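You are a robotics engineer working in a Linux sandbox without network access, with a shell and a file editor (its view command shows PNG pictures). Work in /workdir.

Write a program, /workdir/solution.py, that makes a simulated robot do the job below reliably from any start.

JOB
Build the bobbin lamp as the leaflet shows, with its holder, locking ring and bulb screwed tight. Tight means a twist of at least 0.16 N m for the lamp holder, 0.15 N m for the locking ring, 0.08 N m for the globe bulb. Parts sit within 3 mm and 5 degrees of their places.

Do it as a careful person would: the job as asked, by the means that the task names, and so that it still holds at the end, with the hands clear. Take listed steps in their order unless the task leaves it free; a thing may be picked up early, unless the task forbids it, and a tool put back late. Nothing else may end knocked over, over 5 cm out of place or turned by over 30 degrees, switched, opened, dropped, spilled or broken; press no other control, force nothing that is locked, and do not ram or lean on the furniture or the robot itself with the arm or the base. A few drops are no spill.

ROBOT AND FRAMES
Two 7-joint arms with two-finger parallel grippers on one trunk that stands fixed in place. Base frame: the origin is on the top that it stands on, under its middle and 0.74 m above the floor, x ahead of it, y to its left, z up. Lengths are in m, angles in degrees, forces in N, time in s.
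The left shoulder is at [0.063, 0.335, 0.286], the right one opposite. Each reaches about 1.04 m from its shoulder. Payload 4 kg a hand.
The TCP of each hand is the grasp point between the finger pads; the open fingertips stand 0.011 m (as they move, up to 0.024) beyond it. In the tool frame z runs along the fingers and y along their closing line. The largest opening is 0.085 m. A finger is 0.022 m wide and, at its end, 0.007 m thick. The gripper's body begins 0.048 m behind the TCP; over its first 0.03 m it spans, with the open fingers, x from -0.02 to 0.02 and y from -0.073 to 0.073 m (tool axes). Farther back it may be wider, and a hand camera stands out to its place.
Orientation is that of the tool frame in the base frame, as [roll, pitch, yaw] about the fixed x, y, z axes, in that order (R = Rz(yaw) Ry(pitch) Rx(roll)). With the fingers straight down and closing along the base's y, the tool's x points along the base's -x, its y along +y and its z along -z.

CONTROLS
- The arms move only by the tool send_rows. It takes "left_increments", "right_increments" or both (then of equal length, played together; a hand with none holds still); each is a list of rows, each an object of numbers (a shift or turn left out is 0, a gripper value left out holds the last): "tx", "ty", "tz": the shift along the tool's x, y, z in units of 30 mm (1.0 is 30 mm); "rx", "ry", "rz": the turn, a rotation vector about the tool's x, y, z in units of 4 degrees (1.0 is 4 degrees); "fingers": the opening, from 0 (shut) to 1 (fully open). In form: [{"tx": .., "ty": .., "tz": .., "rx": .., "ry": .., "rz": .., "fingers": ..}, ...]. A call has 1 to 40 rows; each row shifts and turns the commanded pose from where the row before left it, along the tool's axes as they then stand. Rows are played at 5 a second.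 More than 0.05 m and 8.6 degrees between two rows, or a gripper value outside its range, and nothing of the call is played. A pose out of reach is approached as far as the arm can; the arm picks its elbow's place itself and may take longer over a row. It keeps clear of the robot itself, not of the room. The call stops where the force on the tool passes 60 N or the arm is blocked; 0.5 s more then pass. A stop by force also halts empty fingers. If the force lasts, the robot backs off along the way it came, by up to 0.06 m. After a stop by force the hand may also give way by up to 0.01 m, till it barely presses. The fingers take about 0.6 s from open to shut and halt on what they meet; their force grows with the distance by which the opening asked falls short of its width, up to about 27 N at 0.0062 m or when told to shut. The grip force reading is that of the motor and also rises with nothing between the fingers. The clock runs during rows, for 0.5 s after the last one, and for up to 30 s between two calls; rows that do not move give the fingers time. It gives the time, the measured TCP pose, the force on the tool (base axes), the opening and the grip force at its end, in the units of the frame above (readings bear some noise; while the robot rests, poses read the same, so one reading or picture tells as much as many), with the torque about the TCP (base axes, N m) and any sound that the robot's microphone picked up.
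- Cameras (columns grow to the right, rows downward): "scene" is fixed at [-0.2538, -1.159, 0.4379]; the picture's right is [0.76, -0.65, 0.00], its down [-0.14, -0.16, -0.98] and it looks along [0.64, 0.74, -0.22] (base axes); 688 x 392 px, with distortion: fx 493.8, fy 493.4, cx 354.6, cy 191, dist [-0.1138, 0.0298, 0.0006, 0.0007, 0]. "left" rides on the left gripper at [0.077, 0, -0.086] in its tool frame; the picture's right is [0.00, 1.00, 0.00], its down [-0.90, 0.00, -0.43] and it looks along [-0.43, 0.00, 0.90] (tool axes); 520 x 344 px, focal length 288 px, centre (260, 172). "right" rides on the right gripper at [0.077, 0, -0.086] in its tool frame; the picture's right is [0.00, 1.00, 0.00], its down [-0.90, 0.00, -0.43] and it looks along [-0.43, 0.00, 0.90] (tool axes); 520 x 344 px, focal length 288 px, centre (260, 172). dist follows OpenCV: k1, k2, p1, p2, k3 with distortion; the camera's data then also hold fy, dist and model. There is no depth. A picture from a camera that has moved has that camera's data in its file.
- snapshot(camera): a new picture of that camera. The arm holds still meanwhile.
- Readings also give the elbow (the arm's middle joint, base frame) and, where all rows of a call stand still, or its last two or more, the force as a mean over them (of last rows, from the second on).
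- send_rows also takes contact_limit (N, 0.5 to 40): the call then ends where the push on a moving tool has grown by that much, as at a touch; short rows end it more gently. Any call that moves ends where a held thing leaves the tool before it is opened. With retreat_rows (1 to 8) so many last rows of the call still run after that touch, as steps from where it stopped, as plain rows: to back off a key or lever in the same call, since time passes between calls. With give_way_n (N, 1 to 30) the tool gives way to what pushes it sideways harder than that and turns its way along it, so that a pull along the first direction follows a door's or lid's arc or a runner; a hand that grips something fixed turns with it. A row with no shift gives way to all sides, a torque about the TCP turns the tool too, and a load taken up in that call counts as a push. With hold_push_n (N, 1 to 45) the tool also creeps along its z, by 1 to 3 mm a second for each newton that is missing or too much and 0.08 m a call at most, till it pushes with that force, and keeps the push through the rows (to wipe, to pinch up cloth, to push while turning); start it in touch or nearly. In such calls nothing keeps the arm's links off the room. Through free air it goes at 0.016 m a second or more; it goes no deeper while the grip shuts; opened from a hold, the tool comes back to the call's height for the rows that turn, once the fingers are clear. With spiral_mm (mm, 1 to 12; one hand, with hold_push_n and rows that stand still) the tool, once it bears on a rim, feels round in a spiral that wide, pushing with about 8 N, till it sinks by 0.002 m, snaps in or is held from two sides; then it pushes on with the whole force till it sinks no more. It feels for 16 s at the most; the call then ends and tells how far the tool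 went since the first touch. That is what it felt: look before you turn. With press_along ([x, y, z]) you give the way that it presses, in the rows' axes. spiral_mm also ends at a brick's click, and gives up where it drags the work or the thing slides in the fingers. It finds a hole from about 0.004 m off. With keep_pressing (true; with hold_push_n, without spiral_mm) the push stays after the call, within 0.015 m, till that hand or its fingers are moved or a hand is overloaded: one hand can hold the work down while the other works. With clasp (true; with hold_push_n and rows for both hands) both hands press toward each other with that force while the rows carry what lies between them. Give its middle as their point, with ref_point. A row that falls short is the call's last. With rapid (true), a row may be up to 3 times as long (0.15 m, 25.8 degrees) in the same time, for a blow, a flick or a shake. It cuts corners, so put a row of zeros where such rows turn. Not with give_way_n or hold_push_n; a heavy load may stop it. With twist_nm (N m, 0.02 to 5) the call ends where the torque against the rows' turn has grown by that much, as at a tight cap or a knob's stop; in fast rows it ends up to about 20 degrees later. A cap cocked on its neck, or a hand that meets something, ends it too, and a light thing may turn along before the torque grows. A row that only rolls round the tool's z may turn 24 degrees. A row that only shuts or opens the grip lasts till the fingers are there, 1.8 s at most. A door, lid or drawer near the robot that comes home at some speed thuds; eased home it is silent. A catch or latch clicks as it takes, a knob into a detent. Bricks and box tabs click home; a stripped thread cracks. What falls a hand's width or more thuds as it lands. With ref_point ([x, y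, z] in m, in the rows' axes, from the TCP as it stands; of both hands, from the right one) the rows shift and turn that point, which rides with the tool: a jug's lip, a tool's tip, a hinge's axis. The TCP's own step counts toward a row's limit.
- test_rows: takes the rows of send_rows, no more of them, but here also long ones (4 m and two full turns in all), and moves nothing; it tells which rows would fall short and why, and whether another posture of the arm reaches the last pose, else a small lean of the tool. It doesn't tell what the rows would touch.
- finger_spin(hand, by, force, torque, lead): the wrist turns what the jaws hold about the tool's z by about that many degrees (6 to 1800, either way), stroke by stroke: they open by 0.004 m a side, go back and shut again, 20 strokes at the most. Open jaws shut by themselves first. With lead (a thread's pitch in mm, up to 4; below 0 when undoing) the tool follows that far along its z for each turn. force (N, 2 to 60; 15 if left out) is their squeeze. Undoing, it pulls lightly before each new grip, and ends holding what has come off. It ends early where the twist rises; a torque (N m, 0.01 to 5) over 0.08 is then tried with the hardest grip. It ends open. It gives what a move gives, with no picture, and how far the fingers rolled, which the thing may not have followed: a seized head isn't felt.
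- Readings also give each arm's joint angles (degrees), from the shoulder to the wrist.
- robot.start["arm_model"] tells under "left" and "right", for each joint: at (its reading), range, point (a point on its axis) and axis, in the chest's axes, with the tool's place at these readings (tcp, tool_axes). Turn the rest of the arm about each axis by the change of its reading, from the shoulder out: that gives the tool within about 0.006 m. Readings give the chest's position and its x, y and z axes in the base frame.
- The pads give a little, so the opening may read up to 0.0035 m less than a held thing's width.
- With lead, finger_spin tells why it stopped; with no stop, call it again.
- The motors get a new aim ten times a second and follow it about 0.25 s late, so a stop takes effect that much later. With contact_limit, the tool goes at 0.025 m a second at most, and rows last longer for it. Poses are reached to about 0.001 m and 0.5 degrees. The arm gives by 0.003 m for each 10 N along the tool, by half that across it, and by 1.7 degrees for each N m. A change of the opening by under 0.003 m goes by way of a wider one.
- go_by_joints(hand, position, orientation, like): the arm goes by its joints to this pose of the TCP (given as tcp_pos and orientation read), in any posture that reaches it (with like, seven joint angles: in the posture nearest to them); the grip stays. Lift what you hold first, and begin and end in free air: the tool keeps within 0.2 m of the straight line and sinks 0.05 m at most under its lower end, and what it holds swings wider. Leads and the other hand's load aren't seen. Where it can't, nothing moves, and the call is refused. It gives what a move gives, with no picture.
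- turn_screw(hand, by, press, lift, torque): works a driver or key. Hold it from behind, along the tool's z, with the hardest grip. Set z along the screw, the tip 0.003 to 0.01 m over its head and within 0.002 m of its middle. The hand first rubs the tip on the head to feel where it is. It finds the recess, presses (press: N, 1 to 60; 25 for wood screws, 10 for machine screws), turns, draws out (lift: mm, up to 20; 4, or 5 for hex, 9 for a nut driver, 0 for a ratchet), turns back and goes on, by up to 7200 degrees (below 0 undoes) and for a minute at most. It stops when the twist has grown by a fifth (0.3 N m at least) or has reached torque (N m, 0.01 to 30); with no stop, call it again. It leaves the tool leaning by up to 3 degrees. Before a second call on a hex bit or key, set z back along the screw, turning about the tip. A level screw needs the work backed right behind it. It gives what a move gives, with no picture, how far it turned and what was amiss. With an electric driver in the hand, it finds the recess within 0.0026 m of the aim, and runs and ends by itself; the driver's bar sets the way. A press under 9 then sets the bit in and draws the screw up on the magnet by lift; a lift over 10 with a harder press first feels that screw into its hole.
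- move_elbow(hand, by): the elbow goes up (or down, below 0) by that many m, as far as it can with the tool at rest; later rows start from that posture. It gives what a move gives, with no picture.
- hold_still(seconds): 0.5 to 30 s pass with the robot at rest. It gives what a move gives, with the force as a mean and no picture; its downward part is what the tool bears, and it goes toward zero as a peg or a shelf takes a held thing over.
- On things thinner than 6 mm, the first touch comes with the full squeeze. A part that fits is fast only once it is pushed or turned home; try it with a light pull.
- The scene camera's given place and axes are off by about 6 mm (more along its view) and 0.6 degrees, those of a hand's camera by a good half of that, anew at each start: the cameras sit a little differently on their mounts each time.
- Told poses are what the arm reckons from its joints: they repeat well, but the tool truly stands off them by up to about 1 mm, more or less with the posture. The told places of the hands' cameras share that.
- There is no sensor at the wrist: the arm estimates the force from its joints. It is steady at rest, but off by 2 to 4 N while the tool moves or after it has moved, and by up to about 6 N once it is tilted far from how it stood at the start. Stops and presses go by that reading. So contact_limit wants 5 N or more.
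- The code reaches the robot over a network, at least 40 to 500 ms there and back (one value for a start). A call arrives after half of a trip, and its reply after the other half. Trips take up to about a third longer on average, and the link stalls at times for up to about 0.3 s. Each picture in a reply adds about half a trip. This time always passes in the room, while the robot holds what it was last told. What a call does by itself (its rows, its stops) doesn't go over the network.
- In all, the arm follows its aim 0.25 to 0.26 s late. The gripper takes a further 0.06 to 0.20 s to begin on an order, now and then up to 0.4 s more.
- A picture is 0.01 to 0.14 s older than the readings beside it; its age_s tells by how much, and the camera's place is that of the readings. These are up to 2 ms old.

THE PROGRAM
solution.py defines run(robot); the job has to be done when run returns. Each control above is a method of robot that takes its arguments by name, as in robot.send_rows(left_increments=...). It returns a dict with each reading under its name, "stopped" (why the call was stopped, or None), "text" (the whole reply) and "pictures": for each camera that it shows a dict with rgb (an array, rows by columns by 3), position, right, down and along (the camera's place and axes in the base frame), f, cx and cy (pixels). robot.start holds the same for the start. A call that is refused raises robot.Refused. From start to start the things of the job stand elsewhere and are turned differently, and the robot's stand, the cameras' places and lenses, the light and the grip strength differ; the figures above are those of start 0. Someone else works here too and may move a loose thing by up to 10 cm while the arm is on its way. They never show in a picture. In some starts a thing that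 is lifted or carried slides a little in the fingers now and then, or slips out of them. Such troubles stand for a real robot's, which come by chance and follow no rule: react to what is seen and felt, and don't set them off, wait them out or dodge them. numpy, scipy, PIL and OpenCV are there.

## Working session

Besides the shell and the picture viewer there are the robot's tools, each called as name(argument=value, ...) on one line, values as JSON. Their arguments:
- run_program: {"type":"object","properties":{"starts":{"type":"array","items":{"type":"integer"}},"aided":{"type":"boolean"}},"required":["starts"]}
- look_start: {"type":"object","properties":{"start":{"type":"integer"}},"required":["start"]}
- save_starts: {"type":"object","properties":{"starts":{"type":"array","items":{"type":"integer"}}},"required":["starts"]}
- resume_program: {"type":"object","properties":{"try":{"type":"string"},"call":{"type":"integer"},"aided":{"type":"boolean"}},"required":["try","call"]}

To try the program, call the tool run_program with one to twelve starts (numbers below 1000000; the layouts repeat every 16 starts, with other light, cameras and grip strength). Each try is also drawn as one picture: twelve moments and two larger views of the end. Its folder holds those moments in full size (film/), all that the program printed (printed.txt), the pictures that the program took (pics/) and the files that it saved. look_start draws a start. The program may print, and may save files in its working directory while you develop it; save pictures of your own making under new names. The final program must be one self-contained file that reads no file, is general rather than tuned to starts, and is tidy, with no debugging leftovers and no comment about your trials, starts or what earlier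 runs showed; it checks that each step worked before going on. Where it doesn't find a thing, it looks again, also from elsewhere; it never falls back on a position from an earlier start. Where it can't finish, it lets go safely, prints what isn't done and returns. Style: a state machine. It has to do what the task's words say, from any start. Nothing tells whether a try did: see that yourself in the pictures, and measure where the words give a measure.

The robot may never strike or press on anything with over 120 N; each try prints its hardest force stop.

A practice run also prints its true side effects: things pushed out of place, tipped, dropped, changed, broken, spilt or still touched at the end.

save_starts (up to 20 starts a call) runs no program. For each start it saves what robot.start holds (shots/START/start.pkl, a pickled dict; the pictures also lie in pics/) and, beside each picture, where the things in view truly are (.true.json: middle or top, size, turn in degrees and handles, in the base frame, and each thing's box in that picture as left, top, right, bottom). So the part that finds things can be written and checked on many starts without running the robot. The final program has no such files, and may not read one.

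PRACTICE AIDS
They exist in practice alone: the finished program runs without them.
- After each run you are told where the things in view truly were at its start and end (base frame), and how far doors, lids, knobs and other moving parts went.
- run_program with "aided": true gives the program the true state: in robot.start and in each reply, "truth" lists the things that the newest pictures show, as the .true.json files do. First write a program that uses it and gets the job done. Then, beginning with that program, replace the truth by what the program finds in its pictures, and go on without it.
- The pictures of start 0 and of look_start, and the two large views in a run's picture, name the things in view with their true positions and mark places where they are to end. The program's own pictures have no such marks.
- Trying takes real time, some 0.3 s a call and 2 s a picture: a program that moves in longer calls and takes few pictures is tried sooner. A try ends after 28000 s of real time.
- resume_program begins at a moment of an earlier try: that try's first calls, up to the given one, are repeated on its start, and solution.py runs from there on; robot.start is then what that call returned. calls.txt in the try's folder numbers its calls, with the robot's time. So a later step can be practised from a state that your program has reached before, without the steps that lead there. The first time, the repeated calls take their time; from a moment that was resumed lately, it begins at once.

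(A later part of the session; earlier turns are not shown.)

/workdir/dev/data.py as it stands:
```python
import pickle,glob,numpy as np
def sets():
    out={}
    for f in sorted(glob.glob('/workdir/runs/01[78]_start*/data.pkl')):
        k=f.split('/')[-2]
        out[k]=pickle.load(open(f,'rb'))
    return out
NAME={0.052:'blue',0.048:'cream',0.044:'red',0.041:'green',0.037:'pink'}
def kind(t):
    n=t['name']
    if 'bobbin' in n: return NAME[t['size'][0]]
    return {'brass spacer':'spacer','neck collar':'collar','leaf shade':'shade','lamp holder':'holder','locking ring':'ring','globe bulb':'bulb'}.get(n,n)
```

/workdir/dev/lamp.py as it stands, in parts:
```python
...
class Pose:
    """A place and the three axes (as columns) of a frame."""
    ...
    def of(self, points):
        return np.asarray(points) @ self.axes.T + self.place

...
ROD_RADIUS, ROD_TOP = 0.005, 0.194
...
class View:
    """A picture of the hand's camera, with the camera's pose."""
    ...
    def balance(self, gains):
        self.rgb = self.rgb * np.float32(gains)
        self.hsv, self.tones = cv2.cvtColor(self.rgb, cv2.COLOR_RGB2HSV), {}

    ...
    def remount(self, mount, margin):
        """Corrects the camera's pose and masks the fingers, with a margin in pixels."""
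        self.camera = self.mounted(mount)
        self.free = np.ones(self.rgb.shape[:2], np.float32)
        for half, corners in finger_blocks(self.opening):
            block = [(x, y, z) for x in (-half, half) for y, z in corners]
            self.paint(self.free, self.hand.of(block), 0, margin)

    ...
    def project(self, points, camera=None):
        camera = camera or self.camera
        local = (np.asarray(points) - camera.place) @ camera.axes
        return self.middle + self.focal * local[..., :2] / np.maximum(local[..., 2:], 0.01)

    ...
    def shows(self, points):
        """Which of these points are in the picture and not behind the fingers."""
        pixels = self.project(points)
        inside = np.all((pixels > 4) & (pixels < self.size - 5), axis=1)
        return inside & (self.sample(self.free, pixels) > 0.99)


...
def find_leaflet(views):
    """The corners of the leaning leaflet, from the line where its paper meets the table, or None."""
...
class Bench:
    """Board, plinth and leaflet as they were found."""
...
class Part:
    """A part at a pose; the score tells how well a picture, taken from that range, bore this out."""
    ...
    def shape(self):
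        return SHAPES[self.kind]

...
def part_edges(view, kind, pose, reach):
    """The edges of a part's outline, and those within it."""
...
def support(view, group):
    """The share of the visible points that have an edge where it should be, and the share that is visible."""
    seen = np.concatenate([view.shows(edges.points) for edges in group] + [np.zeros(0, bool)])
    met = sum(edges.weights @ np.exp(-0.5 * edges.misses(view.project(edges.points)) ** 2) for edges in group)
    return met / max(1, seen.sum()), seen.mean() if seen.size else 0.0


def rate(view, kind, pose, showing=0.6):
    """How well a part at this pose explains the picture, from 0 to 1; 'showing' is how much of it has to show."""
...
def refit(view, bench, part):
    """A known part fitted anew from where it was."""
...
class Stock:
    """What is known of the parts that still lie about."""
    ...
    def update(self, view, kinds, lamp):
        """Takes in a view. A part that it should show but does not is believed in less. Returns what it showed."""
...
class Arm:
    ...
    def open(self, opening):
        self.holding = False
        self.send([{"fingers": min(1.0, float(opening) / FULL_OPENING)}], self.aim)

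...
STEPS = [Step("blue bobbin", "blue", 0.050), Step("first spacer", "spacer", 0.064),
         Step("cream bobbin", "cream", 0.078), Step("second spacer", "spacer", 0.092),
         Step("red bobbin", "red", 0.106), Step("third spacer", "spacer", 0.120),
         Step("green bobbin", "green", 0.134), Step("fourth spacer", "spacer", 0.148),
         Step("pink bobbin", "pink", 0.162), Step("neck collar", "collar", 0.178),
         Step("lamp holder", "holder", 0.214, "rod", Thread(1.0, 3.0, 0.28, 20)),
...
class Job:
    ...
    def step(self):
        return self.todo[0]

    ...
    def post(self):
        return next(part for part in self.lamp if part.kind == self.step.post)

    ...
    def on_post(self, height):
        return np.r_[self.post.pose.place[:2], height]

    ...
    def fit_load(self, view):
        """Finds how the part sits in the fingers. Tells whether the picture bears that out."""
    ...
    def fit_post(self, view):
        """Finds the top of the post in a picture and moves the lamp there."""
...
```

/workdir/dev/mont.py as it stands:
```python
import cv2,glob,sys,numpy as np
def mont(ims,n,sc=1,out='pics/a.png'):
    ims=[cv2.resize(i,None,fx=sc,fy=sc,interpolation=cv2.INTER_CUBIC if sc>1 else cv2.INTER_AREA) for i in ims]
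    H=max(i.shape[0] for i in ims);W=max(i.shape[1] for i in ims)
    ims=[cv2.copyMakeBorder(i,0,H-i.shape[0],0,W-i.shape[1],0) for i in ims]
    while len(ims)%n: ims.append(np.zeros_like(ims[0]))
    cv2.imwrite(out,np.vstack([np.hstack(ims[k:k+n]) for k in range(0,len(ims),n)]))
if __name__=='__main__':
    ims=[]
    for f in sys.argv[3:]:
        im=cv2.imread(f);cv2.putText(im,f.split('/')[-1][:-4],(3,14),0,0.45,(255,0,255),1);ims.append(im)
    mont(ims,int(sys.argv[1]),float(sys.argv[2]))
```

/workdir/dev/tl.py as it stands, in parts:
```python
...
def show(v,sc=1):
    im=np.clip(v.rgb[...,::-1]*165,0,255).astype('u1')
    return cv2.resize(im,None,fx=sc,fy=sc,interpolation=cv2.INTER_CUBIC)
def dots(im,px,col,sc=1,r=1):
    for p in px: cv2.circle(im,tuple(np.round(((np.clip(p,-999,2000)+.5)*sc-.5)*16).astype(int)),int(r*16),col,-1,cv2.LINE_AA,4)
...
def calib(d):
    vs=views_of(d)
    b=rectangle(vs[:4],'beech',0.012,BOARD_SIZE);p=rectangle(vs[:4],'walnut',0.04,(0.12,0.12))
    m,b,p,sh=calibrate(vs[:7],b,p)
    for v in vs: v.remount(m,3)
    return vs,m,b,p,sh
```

run_program(starts=[16,17,19,22], aided=true)

```text
start 16: the program ran to its end; ended at 2 s after 1 calls; force stops 0; side effects: none; picture: runs/020_start16/film.png
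truly, at the start (base frame, m): wooden bobbin middle [0.533, -0.025, 0.02], turned 65.0 degrees; brass spacer middle [0.45, -0.276, 0.024], turned 0.0 degrees; wooden bobbin middle [0.28, -0.048, 0.022], turned 160.0 degrees; brass spacer middle [0.39, -0.276, 0.024], turned 0.0 degrees; wooden bobbin middle [0.366, -0.133, 0.022], turned 138.0 degrees; brass spacer middle [0.33, -0.276, 0.024], turned 0.0 degrees; wooden bobbin middle [0.646, -0.29, 0.022], turned -61.0 degrees; brass spacer middle [0.27, -0.276, 0.024], turned 0.0 degrees; wooden bobbin middle [0.391, -0.022, 0.017], turned -178.0 degrees; neck collar middle [0.483, -0.368, 0.006], turned 142.0 degrees; leaf shade middle [0.943, -0.081, 0.06], turned -38.0 degrees; lamp holder middle [0.911, -0.246, 0.041], turned 13.0 degrees; locking ring middle [0.515, -0.299, 0.018], turned 39.0 degrees; globe bulb middle [0.624, -0.046, 0.05], turned 7.0 degrees; lamp leaflet middle [0.605, 0.18, 0.133], turned 2.0 degrees; lamp plinth middle [0.58, -0.151, 0.103], turned 0.0 degrees
truly, at the end (base frame, m): wooden bobbin middle [0.533, -0.025, 0.02], turned 65.0 degrees; brass spacer middle [0.45, -0.276, 0.024], turned 0.0 degrees; wooden bobbin middle [0.28, -0.048, 0.022], turned 160.0 degrees; brass spacer middle [0.39, -0.276, 0.024], turned 0.0 degrees; wooden bobbin middle [0.366, -0.133, 0.022], turned 138.0 degrees; brass spacer middle [0.33, -0.276, 0.024], turned 0.0 degrees; wooden bobbin middle [0.646, -0.29, 0.022], turned -61.0 degrees; brass spacer middle [0.27, -0.276, 0.024], turned 0.0 degrees; wooden bobbin middle [0.391, -0.022, 0.017], turned -178.0 degrees; neck collar middle [0.483, -0.368, 0.006], turned 142.0 degrees; leaf shade middle [0.943, -0.081, 0.06], turned -38.0 degrees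; lamp holder middle [0.911, -0.246, 0.041], turned 13.0 degrees; locking ring middle [0.515, -0.299, 0.018], turned 39.0 degrees; globe bulb middle [0.624, -0.046, 0.05], turned 7.0 degrees; lamp leaflet middle [0.605, 0.18, 0.133], turned 2.0 degrees; lamp plinth middle [0.58, -0.151, 0.103], turned 0.0 degrees
Stopped, as the left arm does not get out of the way. Not done: blue bobbin, first spacer, cream bobbin, second spacer, red bobbin, third spacer, green bobbin, fourth spacer, pink bobbin, neck collar, lamp holder, shade, locking ring, globe bulb.

start 17: the program ran to its end; ended at 391 s after 235 calls; force stops 0; side effects: none; picture: runs/020_start17/film.png
truly, at the start (base frame, m): wooden bobbin middle [0.21, -0.263, 0.022], turned -176.0 degrees; brass spacer middle [0.45, -0.276, 0.024], turned 0.0 degrees; wooden bobbin middle [0.459, -0.108, 0.022], turned 61.0 degrees; brass spacer middle [0.39, -0.276, 0.024], turned 0.0 degrees; wooden bobbin middle [0.658, -0.341, 0.017], turned 0.0 degrees; brass spacer middle [0.33, -0.276, 0.024], turned 0.0 degrees; wooden bobbin middle [0.561, -0.34, 0.017], turned 18.0 degrees; brass spacer middle [0.27, -0.276, 0.024], turned 0.0 degrees; wooden bobbin middle [0.326, -0.094, 0.022], turned -27.0 degrees; neck collar middle [0.26, -0.362, 0.006], turned 154.0 degrees; leaf shade middle [0.866, -0.072, 0.061], turned -105.0 degrees; lamp holder middle [0.732, -0.344, 0.029], turned 67.0 degrees; locking ring middle [0.698, -0.082, 0.018], turned -145.0 degrees; globe bulb middle [0.546, -0.254, 0.05], turned -117.0 degrees; lamp plinth middle [0.58, -0.151, 0.103], turned 0.0 degrees; lamp board middle [0.58, -0.181, 0.015], turned 0.0 degrees
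truly, at the end (base frame, m): wooden bobbin middle [0.58, -0.152, 0.05], turned 107.0 degrees; brass spacer middle [0.58, -0.152, 0.064], turned 47.0 degrees; wooden bobbin middle [0.4, -0.151, 0.022], turned 60.0 degrees; brass spacer middle [0.58, -0.151, 0.072], turned -22.0 degrees; wooden bobbin middle [0.658, -0.342, 0.017], turned 0.0 degrees; brass spacer middle [0.33, -0.276, 0.024], turned 0.0 degrees; wooden bobbin middle [0.561, -0.34, 0.017], turned 19.0 degrees; brass spacer middle [0.27, -0.276, 0.024], turned 0.0 degrees; wooden bobbin middle [0.326, -0.094, 0.022], turned -27.0 degrees; neck collar middle [0.26, -0.362, 0.006], turned 154.0 degrees; leaf shade middle [0.866, -0.072, 0.061], turned -105.0 degrees; lamp holder middle [0.732, -0.344, 0.029], turned 67.0 degrees; locking ring middle [0.698, -0.082, 0.018], turned -145.0 degrees; globe bulb middle [0.546, -0.254, 0.05], turned -117.0 degrees; lamp leaflet middle [0.578, 0.212, 0.133], turned 8.0 degrees; lamp plinth middle [0.58, -0.151, 0.103], turned 0.0 degrees
first spacer: it does not go on
first spacer: it does not sit in its place
cream bobbin: it does not show in the fingers as it should
cream bobbin: it does not show in the fingers as it should
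cream bobbin: it does not show in the fingers as it should
cream bobbin: it does not show in the fingers as it should
cream bobbin: it does not show in the fingers as it should
cream bobbin: it does not show in the fingers as it should
cream bobbin: it does not show in the fingers as it should
cream bobbin: it does not show in the fingers as it should
cream bobbin: it does not show in the fingers as it should
Stopped, as the cream bobbin went wrong too often. Not done: cream bobbin, second spacer, red bobbin, third spacer, green bobbin, fourth spacer, pink bobbin, neck collar, lamp holder, shade, locking ring, globe bulb.

start 19: the program ran to its end; ended at 3 s after 1 calls; force stops 0; side effects: none; picture: runs/020_start19/film.png
truly, at the start (base frame, m): wooden bobbin middle [0.201, -0.269, 0.022], turned 80.0 degrees; brass spacer middle [0.45, -0.276, 0.024], turned 0.0 degrees; wooden bobbin middle [0.185, -0.139, 0.022], turned -46.0 degrees; brass spacer middle [0.39, -0.276, 0.024], turned 0.0 degrees; wooden bobbin middle [0.265, -0.034, 0.022], turned -21.0 degrees; brass spacer middle [0.33, -0.276, 0.024], turned 0.0 degrees; wooden bobbin middle [0.598, -0.359, 0.01], turned 155.0 degrees; brass spacer middle [0.27, -0.276, 0.024], turned 0.0 degrees; wooden bobbin middle [0.429, -0.011, 0.01], turned 128.0 degrees; neck collar middle [0.257, -0.33, 0.018], turned -40.0 degrees; leaf shade middle [0.937, -0.203, 0.061], turned -88.0 degrees; lamp holder middle [0.69, -0.344, 0.029], turned -138.0 degrees; locking ring middle [0.746, -0.087, 0.018], turned -9.0 degrees; globe bulb middle [0.584, -0.043, 0.05], turned -127.0 degrees; lamp leaflet middle [0.634, 0.139, 0.133], turned 1.0 degrees; lamp plinth middle [0.58, -0.151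, 0.103], turned 0.0 degrees
truly, at the end (base frame, m): wooden bobbin middle [0.201, -0.269, 0.022], turned 80.0 degrees; brass spacer middle [0.45, -0.276, 0.024], turned 0.0 degrees; wooden bobbin middle [0.185, -0.139, 0.022], turned -46.0 degrees; brass spacer middle [0.39, -0.276, 0.024], turned 0.0 degrees; wooden bobbin middle [0.265, -0.034, 0.022], turned -21.0 degrees; brass spacer middle [0.33, -0.276, 0.024], turned 0.0 degrees; wooden bobbin middle [0.598, -0.359, 0.01], turned 155.0 degrees; brass spacer middle [0.27, -0.276, 0.024], turned 0.0 degrees; wooden bobbin middle [0.429, -0.011, 0.01], turned 128.0 degrees; neck collar middle [0.257, -0.33, 0.018], turned -40.0 degrees; leaf shade middle [0.937, -0.203, 0.061], turned -88.0 degrees; lamp holder middle [0.69, -0.344, 0.029], turned -138.0 degrees; locking ring middle [0.746, -0.087, 0.018], turned -9.0 degrees; globe bulb middle [0.584, -0.043, 0.05], turned -127.0 degrees
Stopped, as the left arm does not get out of the way. Not done: blue bobbin, first spacer, cream bobbin, second spacer, red bobbin, third spacer, green bobbin, fourth spacer, pink bobbin, neck collar, lamp holder, shade, locking ring, globe bulb.

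start 22: the program ran to its end; ended at 380 s after 215 calls; force stops 0; side effects: none; picture: runs/020_start22/film.png
truly, at the start (base frame, m): wooden bobbin middle [0.187, -0.244, 0.022], turned 160.0 degrees; brass spacer middle [0.45, -0.276, 0.024], turned 0.0 degrees; wooden bobbin middle [0.372, -0.074, 0.022], turned -98.0 degrees; brass spacer middle [0.39, -0.276, 0.024], turned 0.0 degrees; wooden bobbin middle [0.464, -0.208, 0.022], turned -27.0 degrees; brass spacer middle [0.33, -0.276, 0.024], turned 0.0 degrees; wooden bobbin middle [0.469, -0.111, 0.022], turned 108.0 degrees; brass spacer middle [0.27, -0.276, 0.024], turned 0.0 degrees; wooden bobbin middle [0.367, -0.172, 0.022], turned -175.0 degrees; neck collar middle [0.249, -0.235, 0.018], turned 83.0 degrees; leaf shade middle [0.9, -0.241, 0.061], turned 117.0 degrees; lamp holder middle [0.602, -0.365, 0.029], turned -180.0 degrees; locking ring middle [0.682, -0.027, 0.016], turned 150.0 degrees; globe bulb middle [0.528, -0.317, 0.05], turned 179.0 degrees; lamp leaflet middle [0.653, 0.147, 0.133], turned 0.0 degrees; lamp plinth middle [0.58, -0.151, 0.103], turned 0.0 degrees
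truly, at the end (base frame, m): wooden bobbin middle [0.581, -0.151, 0.05], turned 67.0 degrees; brass spacer middle [0.58, -0.151, 0.064], turned -10.0 degrees; wooden bobbin middle [0.401, -0.072, 0.022], turned -120.0 degrees; brass spacer middle [0.39, -0.276, 0.024], turned 0.0 degrees; wooden bobbin middle [0.464, -0.208, 0.022], turned -27.0 degrees; brass spacer middle [0.33, -0.276, 0.024], turned 0.0 degrees; wooden bobbin middle [0.469, -0.111, 0.022], turned 108.0 degrees; brass spacer middle [0.27, -0.276, 0.024], turned 0.0 degrees; wooden bobbin middle [0.367, -0.172, 0.022], turned -175.0 degrees; neck collar middle [0.249, -0.235, 0.018], turned 83.0 degrees; leaf shade middle [0.9, -0.241, 0.061], turned 117.0 degrees; lamp holder middle [0.602, -0.365, 0.029], turned -180.0 degrees; locking ring middle [0.682, -0.026, 0.016], turned 150.0 degrees; globe bulb middle [0.528, -0.317, 0.05], turned 179.0 degrees; lamp plinth middle [0.58, -0.151, 0.103], turned 0.0 degrees; lamp leaflet middle [0.653, 0.147, 0.133], turned 0.0 degrees
blue bobbin: it does not go on
first spacer: it does not go on
cream bobbin: it does not show in the fingers as it should
cream bobbin: it does not show in the fingers as it should
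cream bobbin: it does not show in the fingers as it should
cream bobbin: it does not show in the fingers as it should
cream bobbin: it does not show in the fingers as it should
cream bobbin: it does not show in the fingers as it should
cream bobbin: it does not show in the fingers as it should
cream bobbin: it does not show in the fingers as it should
cream bobbin: it does not show in the fingers as it should
Stopped, as the cream bobbin went wrong too often. Not done: cream bobbin, second spacer, red bobbin, third spacer, green bobbin, fourth spacer, pink bobbin, neck collar, lamp holder, shade, locking ring, globe bulb.
```

```bash
cd /workdir; wc -l dev/src/*.py; cat > dev/t7.py <<'E'
from tl import *
d=sets()['017_start29'];vs,m,b,p,sh=calib(d);B=Bench(b,p,find_leaflet(vs[:7]));print(B.leaflet)
S=Stock(B);lamp=[Part('rod',Pose(p.of([0,0,ROD_TOP])))]
for v in vs[:7]:S.update(v,['holder'],lamp)
h=S.parts[0];print(h.pose.place,h.pose.z)
ims=[]
for v in vs:
    if v.shows(h.pose.place[None])[0]:
        im=show(v,3);dots(im,v.project(np.linspace(B.leaflet[0],B.leaflet[2],80)),(255,0,255),3)
        ims.append(cv2.getRectSubPix(im,(450,450),tuple(v.project(h.pose.place)*3)))
mont(ims[:4],4,1)
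E
python dev/t7.py
```

```text
   90 dev/src/a_core.py
   54 dev/src/b1_kit.py
   22 dev/src/b2_hand.py
  162 dev/src/c_view.py
   94 dev/src/d_bench.py
  113 dev/src/e_scene.py
  239 dev/src/f_parts.py
  127 dev/src/g_arm.py
  232 dev/src/h_plan.py
  471 dev/src/i_job.py
 1604 total
[[0.4418 0.0634 0.    ]
 [0.4172 0.1961 0.265 ]
 [0.855  0.1399 0.    ]
 [0.8304 0.2727 0.265 ]]
[0.5226 0.046  0.0193] [-0.1351  0.9579 -0.2535]
```

View /workdir/pics/a.png

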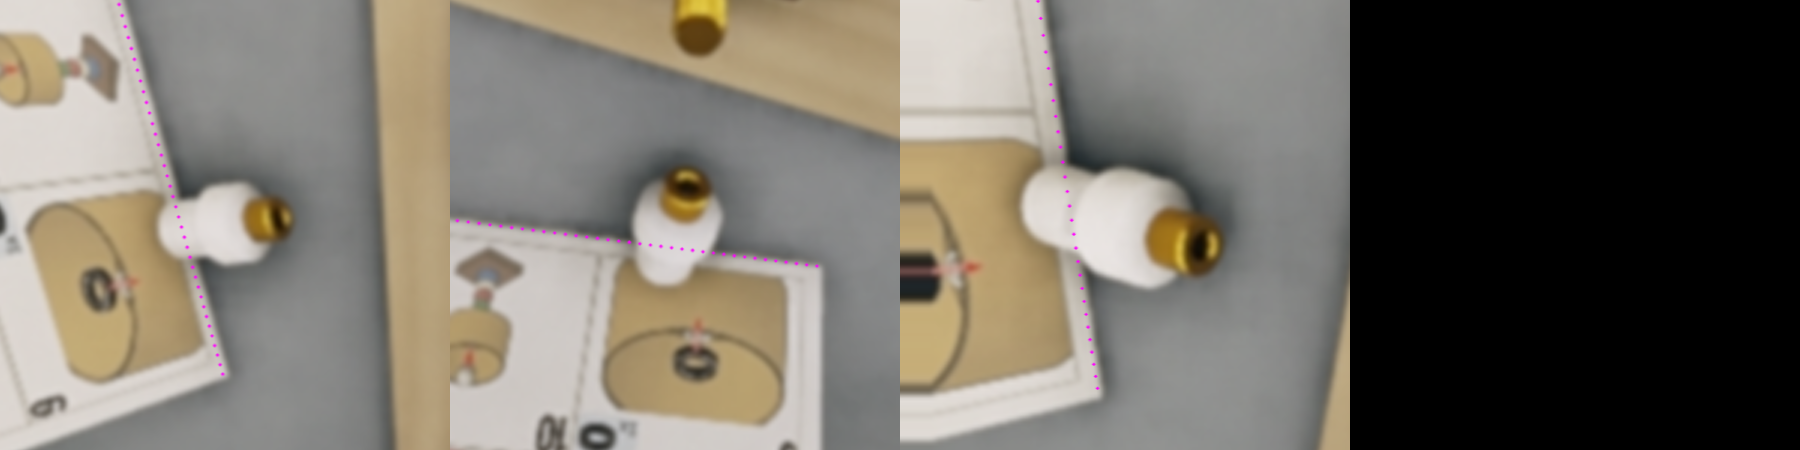

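```bash
cd /workdir; cat runs/020_start16/log.txt runs/020_start19/log.txt | cut -c1-500; head -62 runs/020_start17/log.txt | cut -c1-330; tail -1 runs/020_start17/log.txt
```

```text
    0 MAKE_ROOM blue #0 q3=44
    2    #1 send_rows (419.8,-463.3,296.8) F (0.4,-0.2,-0.7) w85.2 q (15,13,44,97,-10,74,-149) left hand out of reach, approached as far as the arm can: row 5 (row 5: joint 6 at its end (1 is at the shoulder); short by 0.019 m and 0.0 degrees) [0.312, 0.1739, 0.5841]
    2 GIVE_UP blue #1 q3=44
    2 real 2 s, cpu 0 s
    0 MAKE_ROOM blue #0 q3=74
    2    #1 send_rows (435.3,-447.0,358.9) F (-1.1,0.2,0.6) w85.3 q (35,20,74,86,-19,88,-141) left hand out of reach, approached as far as the arm can: row 5 (row 5: joint 6 at its end (1 is at the shoulder); short by 0.03 m and 2.0 degrees) [0.2421, 0.1619, 0.6259]
    2 GIVE_UP blue #1 q3=74
    2 real 3 s, cpu 0 s
    0 MAKE_ROOM blue #0 q3=12
    4    #1 send_rows (341.0,-484.5,365.1) F (-0.3,-0.1,1.1) w85.3 q (-18,1,12,95,-0,84,-151)  [0.155, 0.3011, 0.695]
   12    #3 go_by_joints (343.3,-169.9,343.4) F (0.0,-1.5,1.3) w85.3 q (26,2,-4,98,0,80,-30)  
   12 SURVEY blue #3 
   32    mount (1.4,2.5,-2.6,2.2,1.2,2.4) plinth (579.9,-151.9,0.0) col:0.95 blu:0.93 rin:0.88 spa:0.85 spa:0.85 sha:0.82 red:0.74 spa:0.73 spa:0.73 cre:0.72 bul:0.68 pin:0.63 gre:0.59 hol:0.56 hol:0.33
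   32 CHOOSE blue #17 q3=-27
   32 APPROACH blue #17 q3=-27
   32    plan a30 roll15 held(0.0,0.0,16.6) way(0.0,0.0,1.0)
   41    #18 move_elbow (584.5,-148.0,244.0) F (0.6,-0.8,0.4) w85.3 q (11,37,-15,66,9,77,95) right hand out of reach, approached as far as the arm can: row 1 
   46    #20 seen True (209,-265,22) s0.81 err(-0.7,-1.5,-0.1) tilt 0/0
   46 CLOSE_IN blue #20 
   48    #22 seen True (209,-265,23) s0.69 err(-0.8,-1.7,0.6) tilt 0/0
   51 GRASP blue #23 
   53    shut w53.2 off (-0.2,-0.5,0.0)
   56 CARRY blue #27 
   60    #29 load True s0.70 (2.7,-0.1,13.0) a30 err(-0.3,0.1,0.5) tilt 1/2 w53.2
   60    post (579.8,-151.3) err(-0.2,-0.3)
   60 INSERT blue #29 q3=17
   69    open at z91.1 off (-0.3,-0.1,-0.8) F (1.3,-1.0,1.2)
   70 CHECK blue #33 q3=17
   72 CHOOSE spacer #35 q3=16
   72 APPROACH spacer #35 q3=16
   72    plan a-0 roll-18 held(0.0,0.0,19.4) way(0.0,0.0,1.0)
   74    #36 move_elbow (583.1,-155.1,238.4) F (0.9,-2.0,0.7) w64.8 q (12,50,16,50,-34,102,-44) right hand out of reach, approached as far as the arm can: row 1 
   77    #38 seen True (449,-277,24) s0.84 err(-0.8,-0.9,-0.0) tilt 0/0
   77 CLOSE_IN spacer #38 q3=17
   80    #40 seen True (448,-276,23) s0.63 err(-1.7,-0.3,-1.5) tilt 5/0
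   83 GRASP spacer #41 q3=14
   84    shut w27.6 off (-0.6,-0.0,0.3)
   87 CARRY spacer #45 q3=18
   88    #46 move_elbow (449.1,-276.5,154.1) F (0.2,-0.5,1.2) w27.6 q (20,26,18,106,-10,55,-8) right hand out of reach, approached as far as the arm can: row 1 
   91    #48 load True s0.71 (-1.1,-0.0,18.1) a2 err(-0.3,-1.6,-1.0) tilt 1/4 w27.6
   91    post (580.6,-151.4) err(0.6,-0.4)
   91 INSERT spacer #48 
   95    #50 send_rows (582.7,-150.0,213.9) F (-1.6,-0.3,2.2) w27.6 q (21,38,4,68,-2,75,27) stopped in row 7 (right hand): the force on the tool changed by as much as was asked; the commanded pose now lies on the row's line, as far along as the tool got 
   95   !! FAILED it does not go on
   96 CARRY spacer #51 
   98    #53 load True s0.39 (-3.6,-0.1,18.6) a4 err(-2.8,-2.9,-2.2) tilt 2/7 w27.6
   98    post (580.6,-151.3) err(0.6,-0.3)
   98 INSERT spacer #53 
  101    #55 send_rows (583.9,-148.0,213.6) F (0.8,-0.9,3.0) w27.6 q (21,40,3,66,-1,77,27) stopped in row 7 (right hand): the force on the tool changed by as much as was asked; the commanded pose now lies on the row's line, as far along as the tool got 
  108    #56 send_rows (581.0,-151.0,207.0) F (-0.1,-1.5,1.6) w27.2 q (21,39,3,68,-1,75,28) the right tool went since the first touch: [-0.0032, -0.0029, -0.0062] stopped in row 3 (right hand): it sank and bears again, or is held from two sides; the commanded pose is now the measured one 
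  109    #57 send_rows (581.0,-150.9,207.0) F (-0.2,-1.6,1.6) w27.2 q (21,39,3,68,-1,75,28) stopped in row 2 (right hand): the force on the tool changed by as much as was asked; the commanded pose now lies on the row's line, as far along as the tool got 
  110    #58 send_rows (581.0,-150.9,206.9) F (0.0,-1.8,1.4) w27.2 q (21,39,3,68,-1,75,28) stopped in row 3 (right hand): the force on the tool changed by as much as was asked; the commanded pose now lies on the row's line, as far along as the tool got 
  111    #59 send_rows (581.0,-150.8,206.9) F (0.5,-1.9,2.0) w27.2 q (21,40,3,68,-0,76,27) stopped in row 3 (right hand): the force on the tool changed by as much as was asked; the commanded pose now lies on the row's line, as far along as the tool got 
  111    open at z188.6 off (0.0,0.0,0.0) F (0.5,-1.9,2.0)
  112    #60 send_rows (581.0,-150.8,206.8) F (0.3,-1.9,1.3) w39.2 q (21,40,3,68,-0,76,27) heard: thud 
  112 CHECK spacer #60 
  115   !! FAILED it does not sit in its place
  115 SEARCH spacer #64 
  118 CHOOSE spacer #66 
  118 APPROACH spacer #66 
  118    plan a-0 roll11 held(0.0,0.0,19.4) way(0.0,0.0,1.0)
  123    #68 seen True (389,-277,24) s0.83 err(-0.6,-0.6,-0.1) tilt 0/0
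  123 CLOSE_IN spacer #68 
  125    #70 seen True (389,-277,24) s0.69 err(-1.0,-0.9,-0.1) tilt 0/0
  128 GRASP spacer #71 
  129    shut w28.1 off (0.1,-0.3,-0.2)
  132 CARRY spacer #75 
  135    #77 load True s0.63 (-1.3,-0.1,18.5) a-1 err(-0.3,-0.9,0.1) tilt 1/2 w28.1
  135    post (579.5,-153.0) err(-0.5,-2.0)
  135 INSERT spacer #77 q3=8
  391 real 716 s, cpu 41 s
```

```bash
cd /workdir; head -56 runs/020_start22/log.txt | grep -v "^ *[0-9]* [A-Z_]* [a-z]* #[0-9]* $" | cut -c1-300
```

```text
    0 MAKE_ROOM blue #0 q3=68
    3    #1 send_rows (480.1,-458.8,355.2) F (-0.4,0.0,-0.8) w85.3 q (25,26,68,78,-24,91,-139)  [0.1559, 0.303, 0.6951]
   11    #3 go_by_joints (343.0,-170.3,342.9) F (0.1,0.3,0.3) w85.3 q (34,2,5,98,-0,80,-29)  
   31    mount (-0.5,-2.7,-11.2,-3.6,-2.8,-0.7) plinth (580.9,-152.1,0.0) blu:0.93 cre:0.88 col:0.88 gre:0.86 red:0.86 spa:0.86 spa:0.84 spa:0.83 spa:0.82 pin:0.78 sha:0.76 hol:0.72 bul:0.56 cre:0.52 hol:0.46 rin:0.44
   31 CHOOSE blue #17 q3=-26
   31 APPROACH blue #17 q3=-26
   31    plan a30 roll16 held(0.0,0.0,16.6) way(0.0,0.0,1.0)
   39    #18 move_elbow (579.9,-151.0,244.0) F (-0.3,0.5,-0.2) w85.3 q (11,37,-14,68,9,77,95) right hand out of reach, approached as far as the arm can: row 1 
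   44    #20 seen True (187,-246,22) s0.79 err(-0.1,-1.6,-0.4) tilt 0/0
   46    #22 seen True (187,-245,22) s0.73 err(0.1,-1.2,0.5) tilt 0/0
   52    shut w53.7 off (0.3,0.2,-1.0)
   59    #29 load True s0.64 (0.9,0.2,13.5) a30 err(-0.5,0.3,0.5) tilt 1/2 w53.7
   59    post (580.7,-151.7) err(0.7,-0.7)
   59 INSERT blue #29 q3=16
   63    #31 send_rows (584.2,-155.2,214.5) F (-1.4,-0.3,1.9) w53.7 q (11,52,15,52,-34,100,-43) stopped in row 7 (right hand): the force on the tool changed by as much as was asked; the commanded pose now lies on the row's line, as far along as the tool got 
   63   !! FAILED it does not go on
   64 CARRY blue #32 q3=15
   66    #34 load True s0.64 (0.9,0.2,13.5) a30 err(-0.6,-0.2,0.3) tilt 0/0 w53.7
   66    post (580.0,-151.6) err(0.0,-0.6)
   66 INSERT blue #34 q3=15
   69    #36 send_rows (583.9,-155.5,214.2) F (-0.8,0.8,2.5) w53.7 q (11,51,14,53,-34,98,-44) stopped in row 7 (right hand): the force on the tool changed by as much as was asked; the commanded pose now lies on the row's line, as far along as the tool got 
   78    #37 send_rows (582.5,-155.4,134.5) F (0.0,-0.5,1.3) w53.7 q (12,52,14,64,-34,84,-38) the right tool went since the first touch: [-0.0011, 0.0002, -0.0795] 
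   80    open at z93.2 off (0.8,0.6,0.8) F (0.9,0.3,1.6)
   81 CHECK blue #39 q3=13
   83 CHOOSE spacer #41 q3=13
   83 APPROACH spacer #41 q3=13
   83    plan a-0 roll-18 held(0.0,0.0,19.4) way(0.0,0.0,1.0)
   87    #43 seen True (451,-277,24) s0.76 err(0.5,-0.7,-0.2) tilt 0/0
   87 CLOSE_IN spacer #43 q3=14
   90    #45 seen True (450,-277,24) s0.62 err(-0.2,-0.7,-0.2) tilt 0/0
   94 GRASP spacer #46 q3=11
   95    shut w28.1 off (0.7,0.7,-0.3)
   98 CARRY spacer #50 q3=15
  100    #52 load True s0.63 (-2.3,-0.1,17.8) a-1 err(0.0,-0.6,0.1) tilt 0/2 w28.1
  100    post (580.9,-152.1) err(0.9,-1.1)
  104    #54 send_rows (583.2,-151.4,216.1) F (0.0,0.3,0.1) w28.1 q (22,36,7,72,-5,71,-0) stopped in row 7 (right hand): the force on the tool changed by as much as was asked; the commanded pose now lies on the row's line, as far along as the tool got 
  104   !! FAILED it does not go on
  107    #57 load True s0.54 (-2.1,-0.1,17.5) a-1 err(0.2,-0.8,0.4) tilt 1/2 w28.1
  107    post (580.8,-152.0) err(0.8,-1.0)
  113    open at z133.3 off (-1.2,0.3,0.2) F (-2.6,-1.7,-0.4)
  116    plan a-0 roll-19 held(0.0,0.0,14.9) way(0.0,0.0,1.0)
  120    #65 seen True (372,-76,22) s0.66 err(0.5,-1.6,0.2) tilt 0/0
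  122    #67 seen True (373,-75,23) s0.52 err(0.9,-0.8,0.9) tilt 0/0
  128    shut w48.3 off (-0.1,-0.6,-0.2)
```

```bash
cd /workdir; cat > dev/vw.py <<'E'
from tl import *
import pickle
def load(run):
    return pickle.load(open(glob.glob('/workdir/runs/%s*/views.pkl'%run.replace(':','_start'))[0],'rb'))
def view(e,es=None):
    v=View(e['pic'],Pose(*e['hand']),e['opening']);v.balance(e['gains'])
    v.remount(e['mount'] if e['bench'] or not es else es[-1]['mount'],3);return v
def bench(e):
    b=e['bench'];return Bench(Pose(b[0],b[1]),Pose(b[2],b[3]),b[4])
def job(e):
    J=Job.__new__(Job);J.bench=bench(e);J.lamp=[Part(k,Pose(p)) for k,p in e['lamp']];J.todo=STEPS[len(J.lamp)-1:]
    J.load=e['load'] and Part(e['load'][0],Pose(*e['load'][1:]));J.target=e['target'] and Part(e['target'][0],Pose(*e['target'][1:]));return J
def draw(im,v,kind,pose,sc,found=True):
    o,i=part_edges(v,kind,pose,2)
    for ed in o+i:
        ok=v.shows(ed.points);dots(im,v.project(ed.points)[ok],(255,0,255),sc,1)
        if found:dots(im,ed.found[ed.weights>.3],(0,255,0),sc,.8)
    return 'o%.2f v%.2f i%s'%(*support(v,o),','.join('%.2f'%support(v,[x])[0] for x in i))
def crop(im,px,sc,w,txt):
    cr=cv2.getRectSubPix(im,(w,w),tuple(np.clip(px*sc,w/2,np.array(im.shape[1::-1])-w/2)))
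    for k,l in enumerate(txt.split('\n')):cv2.putText(cr,l,(2,13+14*k),0,.45,(0,0,0),3);cv2.putText(cr,l,(2,13+14*k),0,.45,(255,255,255),1)
    return cr
if __name__=='__main__':
    ims=[];sc=float(os.environ.get('SC',2.5)) if (os:=__import__('os')) else 0;W=int(os.environ.get('W',400))
    for arg in sys.argv[1:]:
        run,ns=arg.split('/');es=load(run)
        for e in es:
            if str(e['n']) not in ns.split(',') and e['state'] not in ns.split(','):continue
            v=view(e,es);im=show(v,sc);J=job(e);txt='%s #%d %s %s\n'%(run,e['n'],e['state'],e['kind']);px=v.middle
            if J.load:
                J.fit_load(v);P=v.hand*J.load.pose;txt+=draw(im,v,J.load.kind,P,sc)+' s%.2f\n'%rate(v,J.load.kind,P,.3)
                J.fit_post(v);txt+=draw(im,v,J.post.kind,J.post.pose,sc);px=(v.project(P.place)+v.project(J.post.pose.place))/2
            elif e['state']=='check':
                P=Pose(J.on_post(J.step.seat));txt+=draw(im,v,J.step.kind,P,sc);px=v.project(P.place)
            elif J.target:
                t=refit(v,J.bench,J.target);txt+=draw(im,v,t.kind,t.pose,sc)+' s%.2f'%t.score;px=v.project(t.pose.place)
            ims.append(crop(im,px,sc,W,txt) if W else crop(im,px,sc,1,'') if 0 else im)
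    mont(ims[:20],int(os.environ.get('N',5)),1)
E
grep -n "load False" runs/020_start17/log.txt | head -1;grep -n "load False" runs/020_start22/log.txt | head -1; python dev/vw.py 020:17/29,48,53,62,64,77,$(grep "load False" runs/020_start17/log.txt | head -1 | grep -o '#[0-9]*' | tr -d '#') 020:22/29,52,$(grep "load False" runs/020_start22/log.txt | head -1 | grep -o '#[0-9]*' | tr -d '#')
```

```text
73:  160    #94 load False s1.00 (-1.0,0.0,14.1) a-1 err(1.2,-0.3,1.8) tilt 0/1 w50.0
58:  134    #74 load False s1.00 (-0.6,0.0,13.5) a-1 err(1.9,-0.2,1.2) tilt 0/2 w48.3
```

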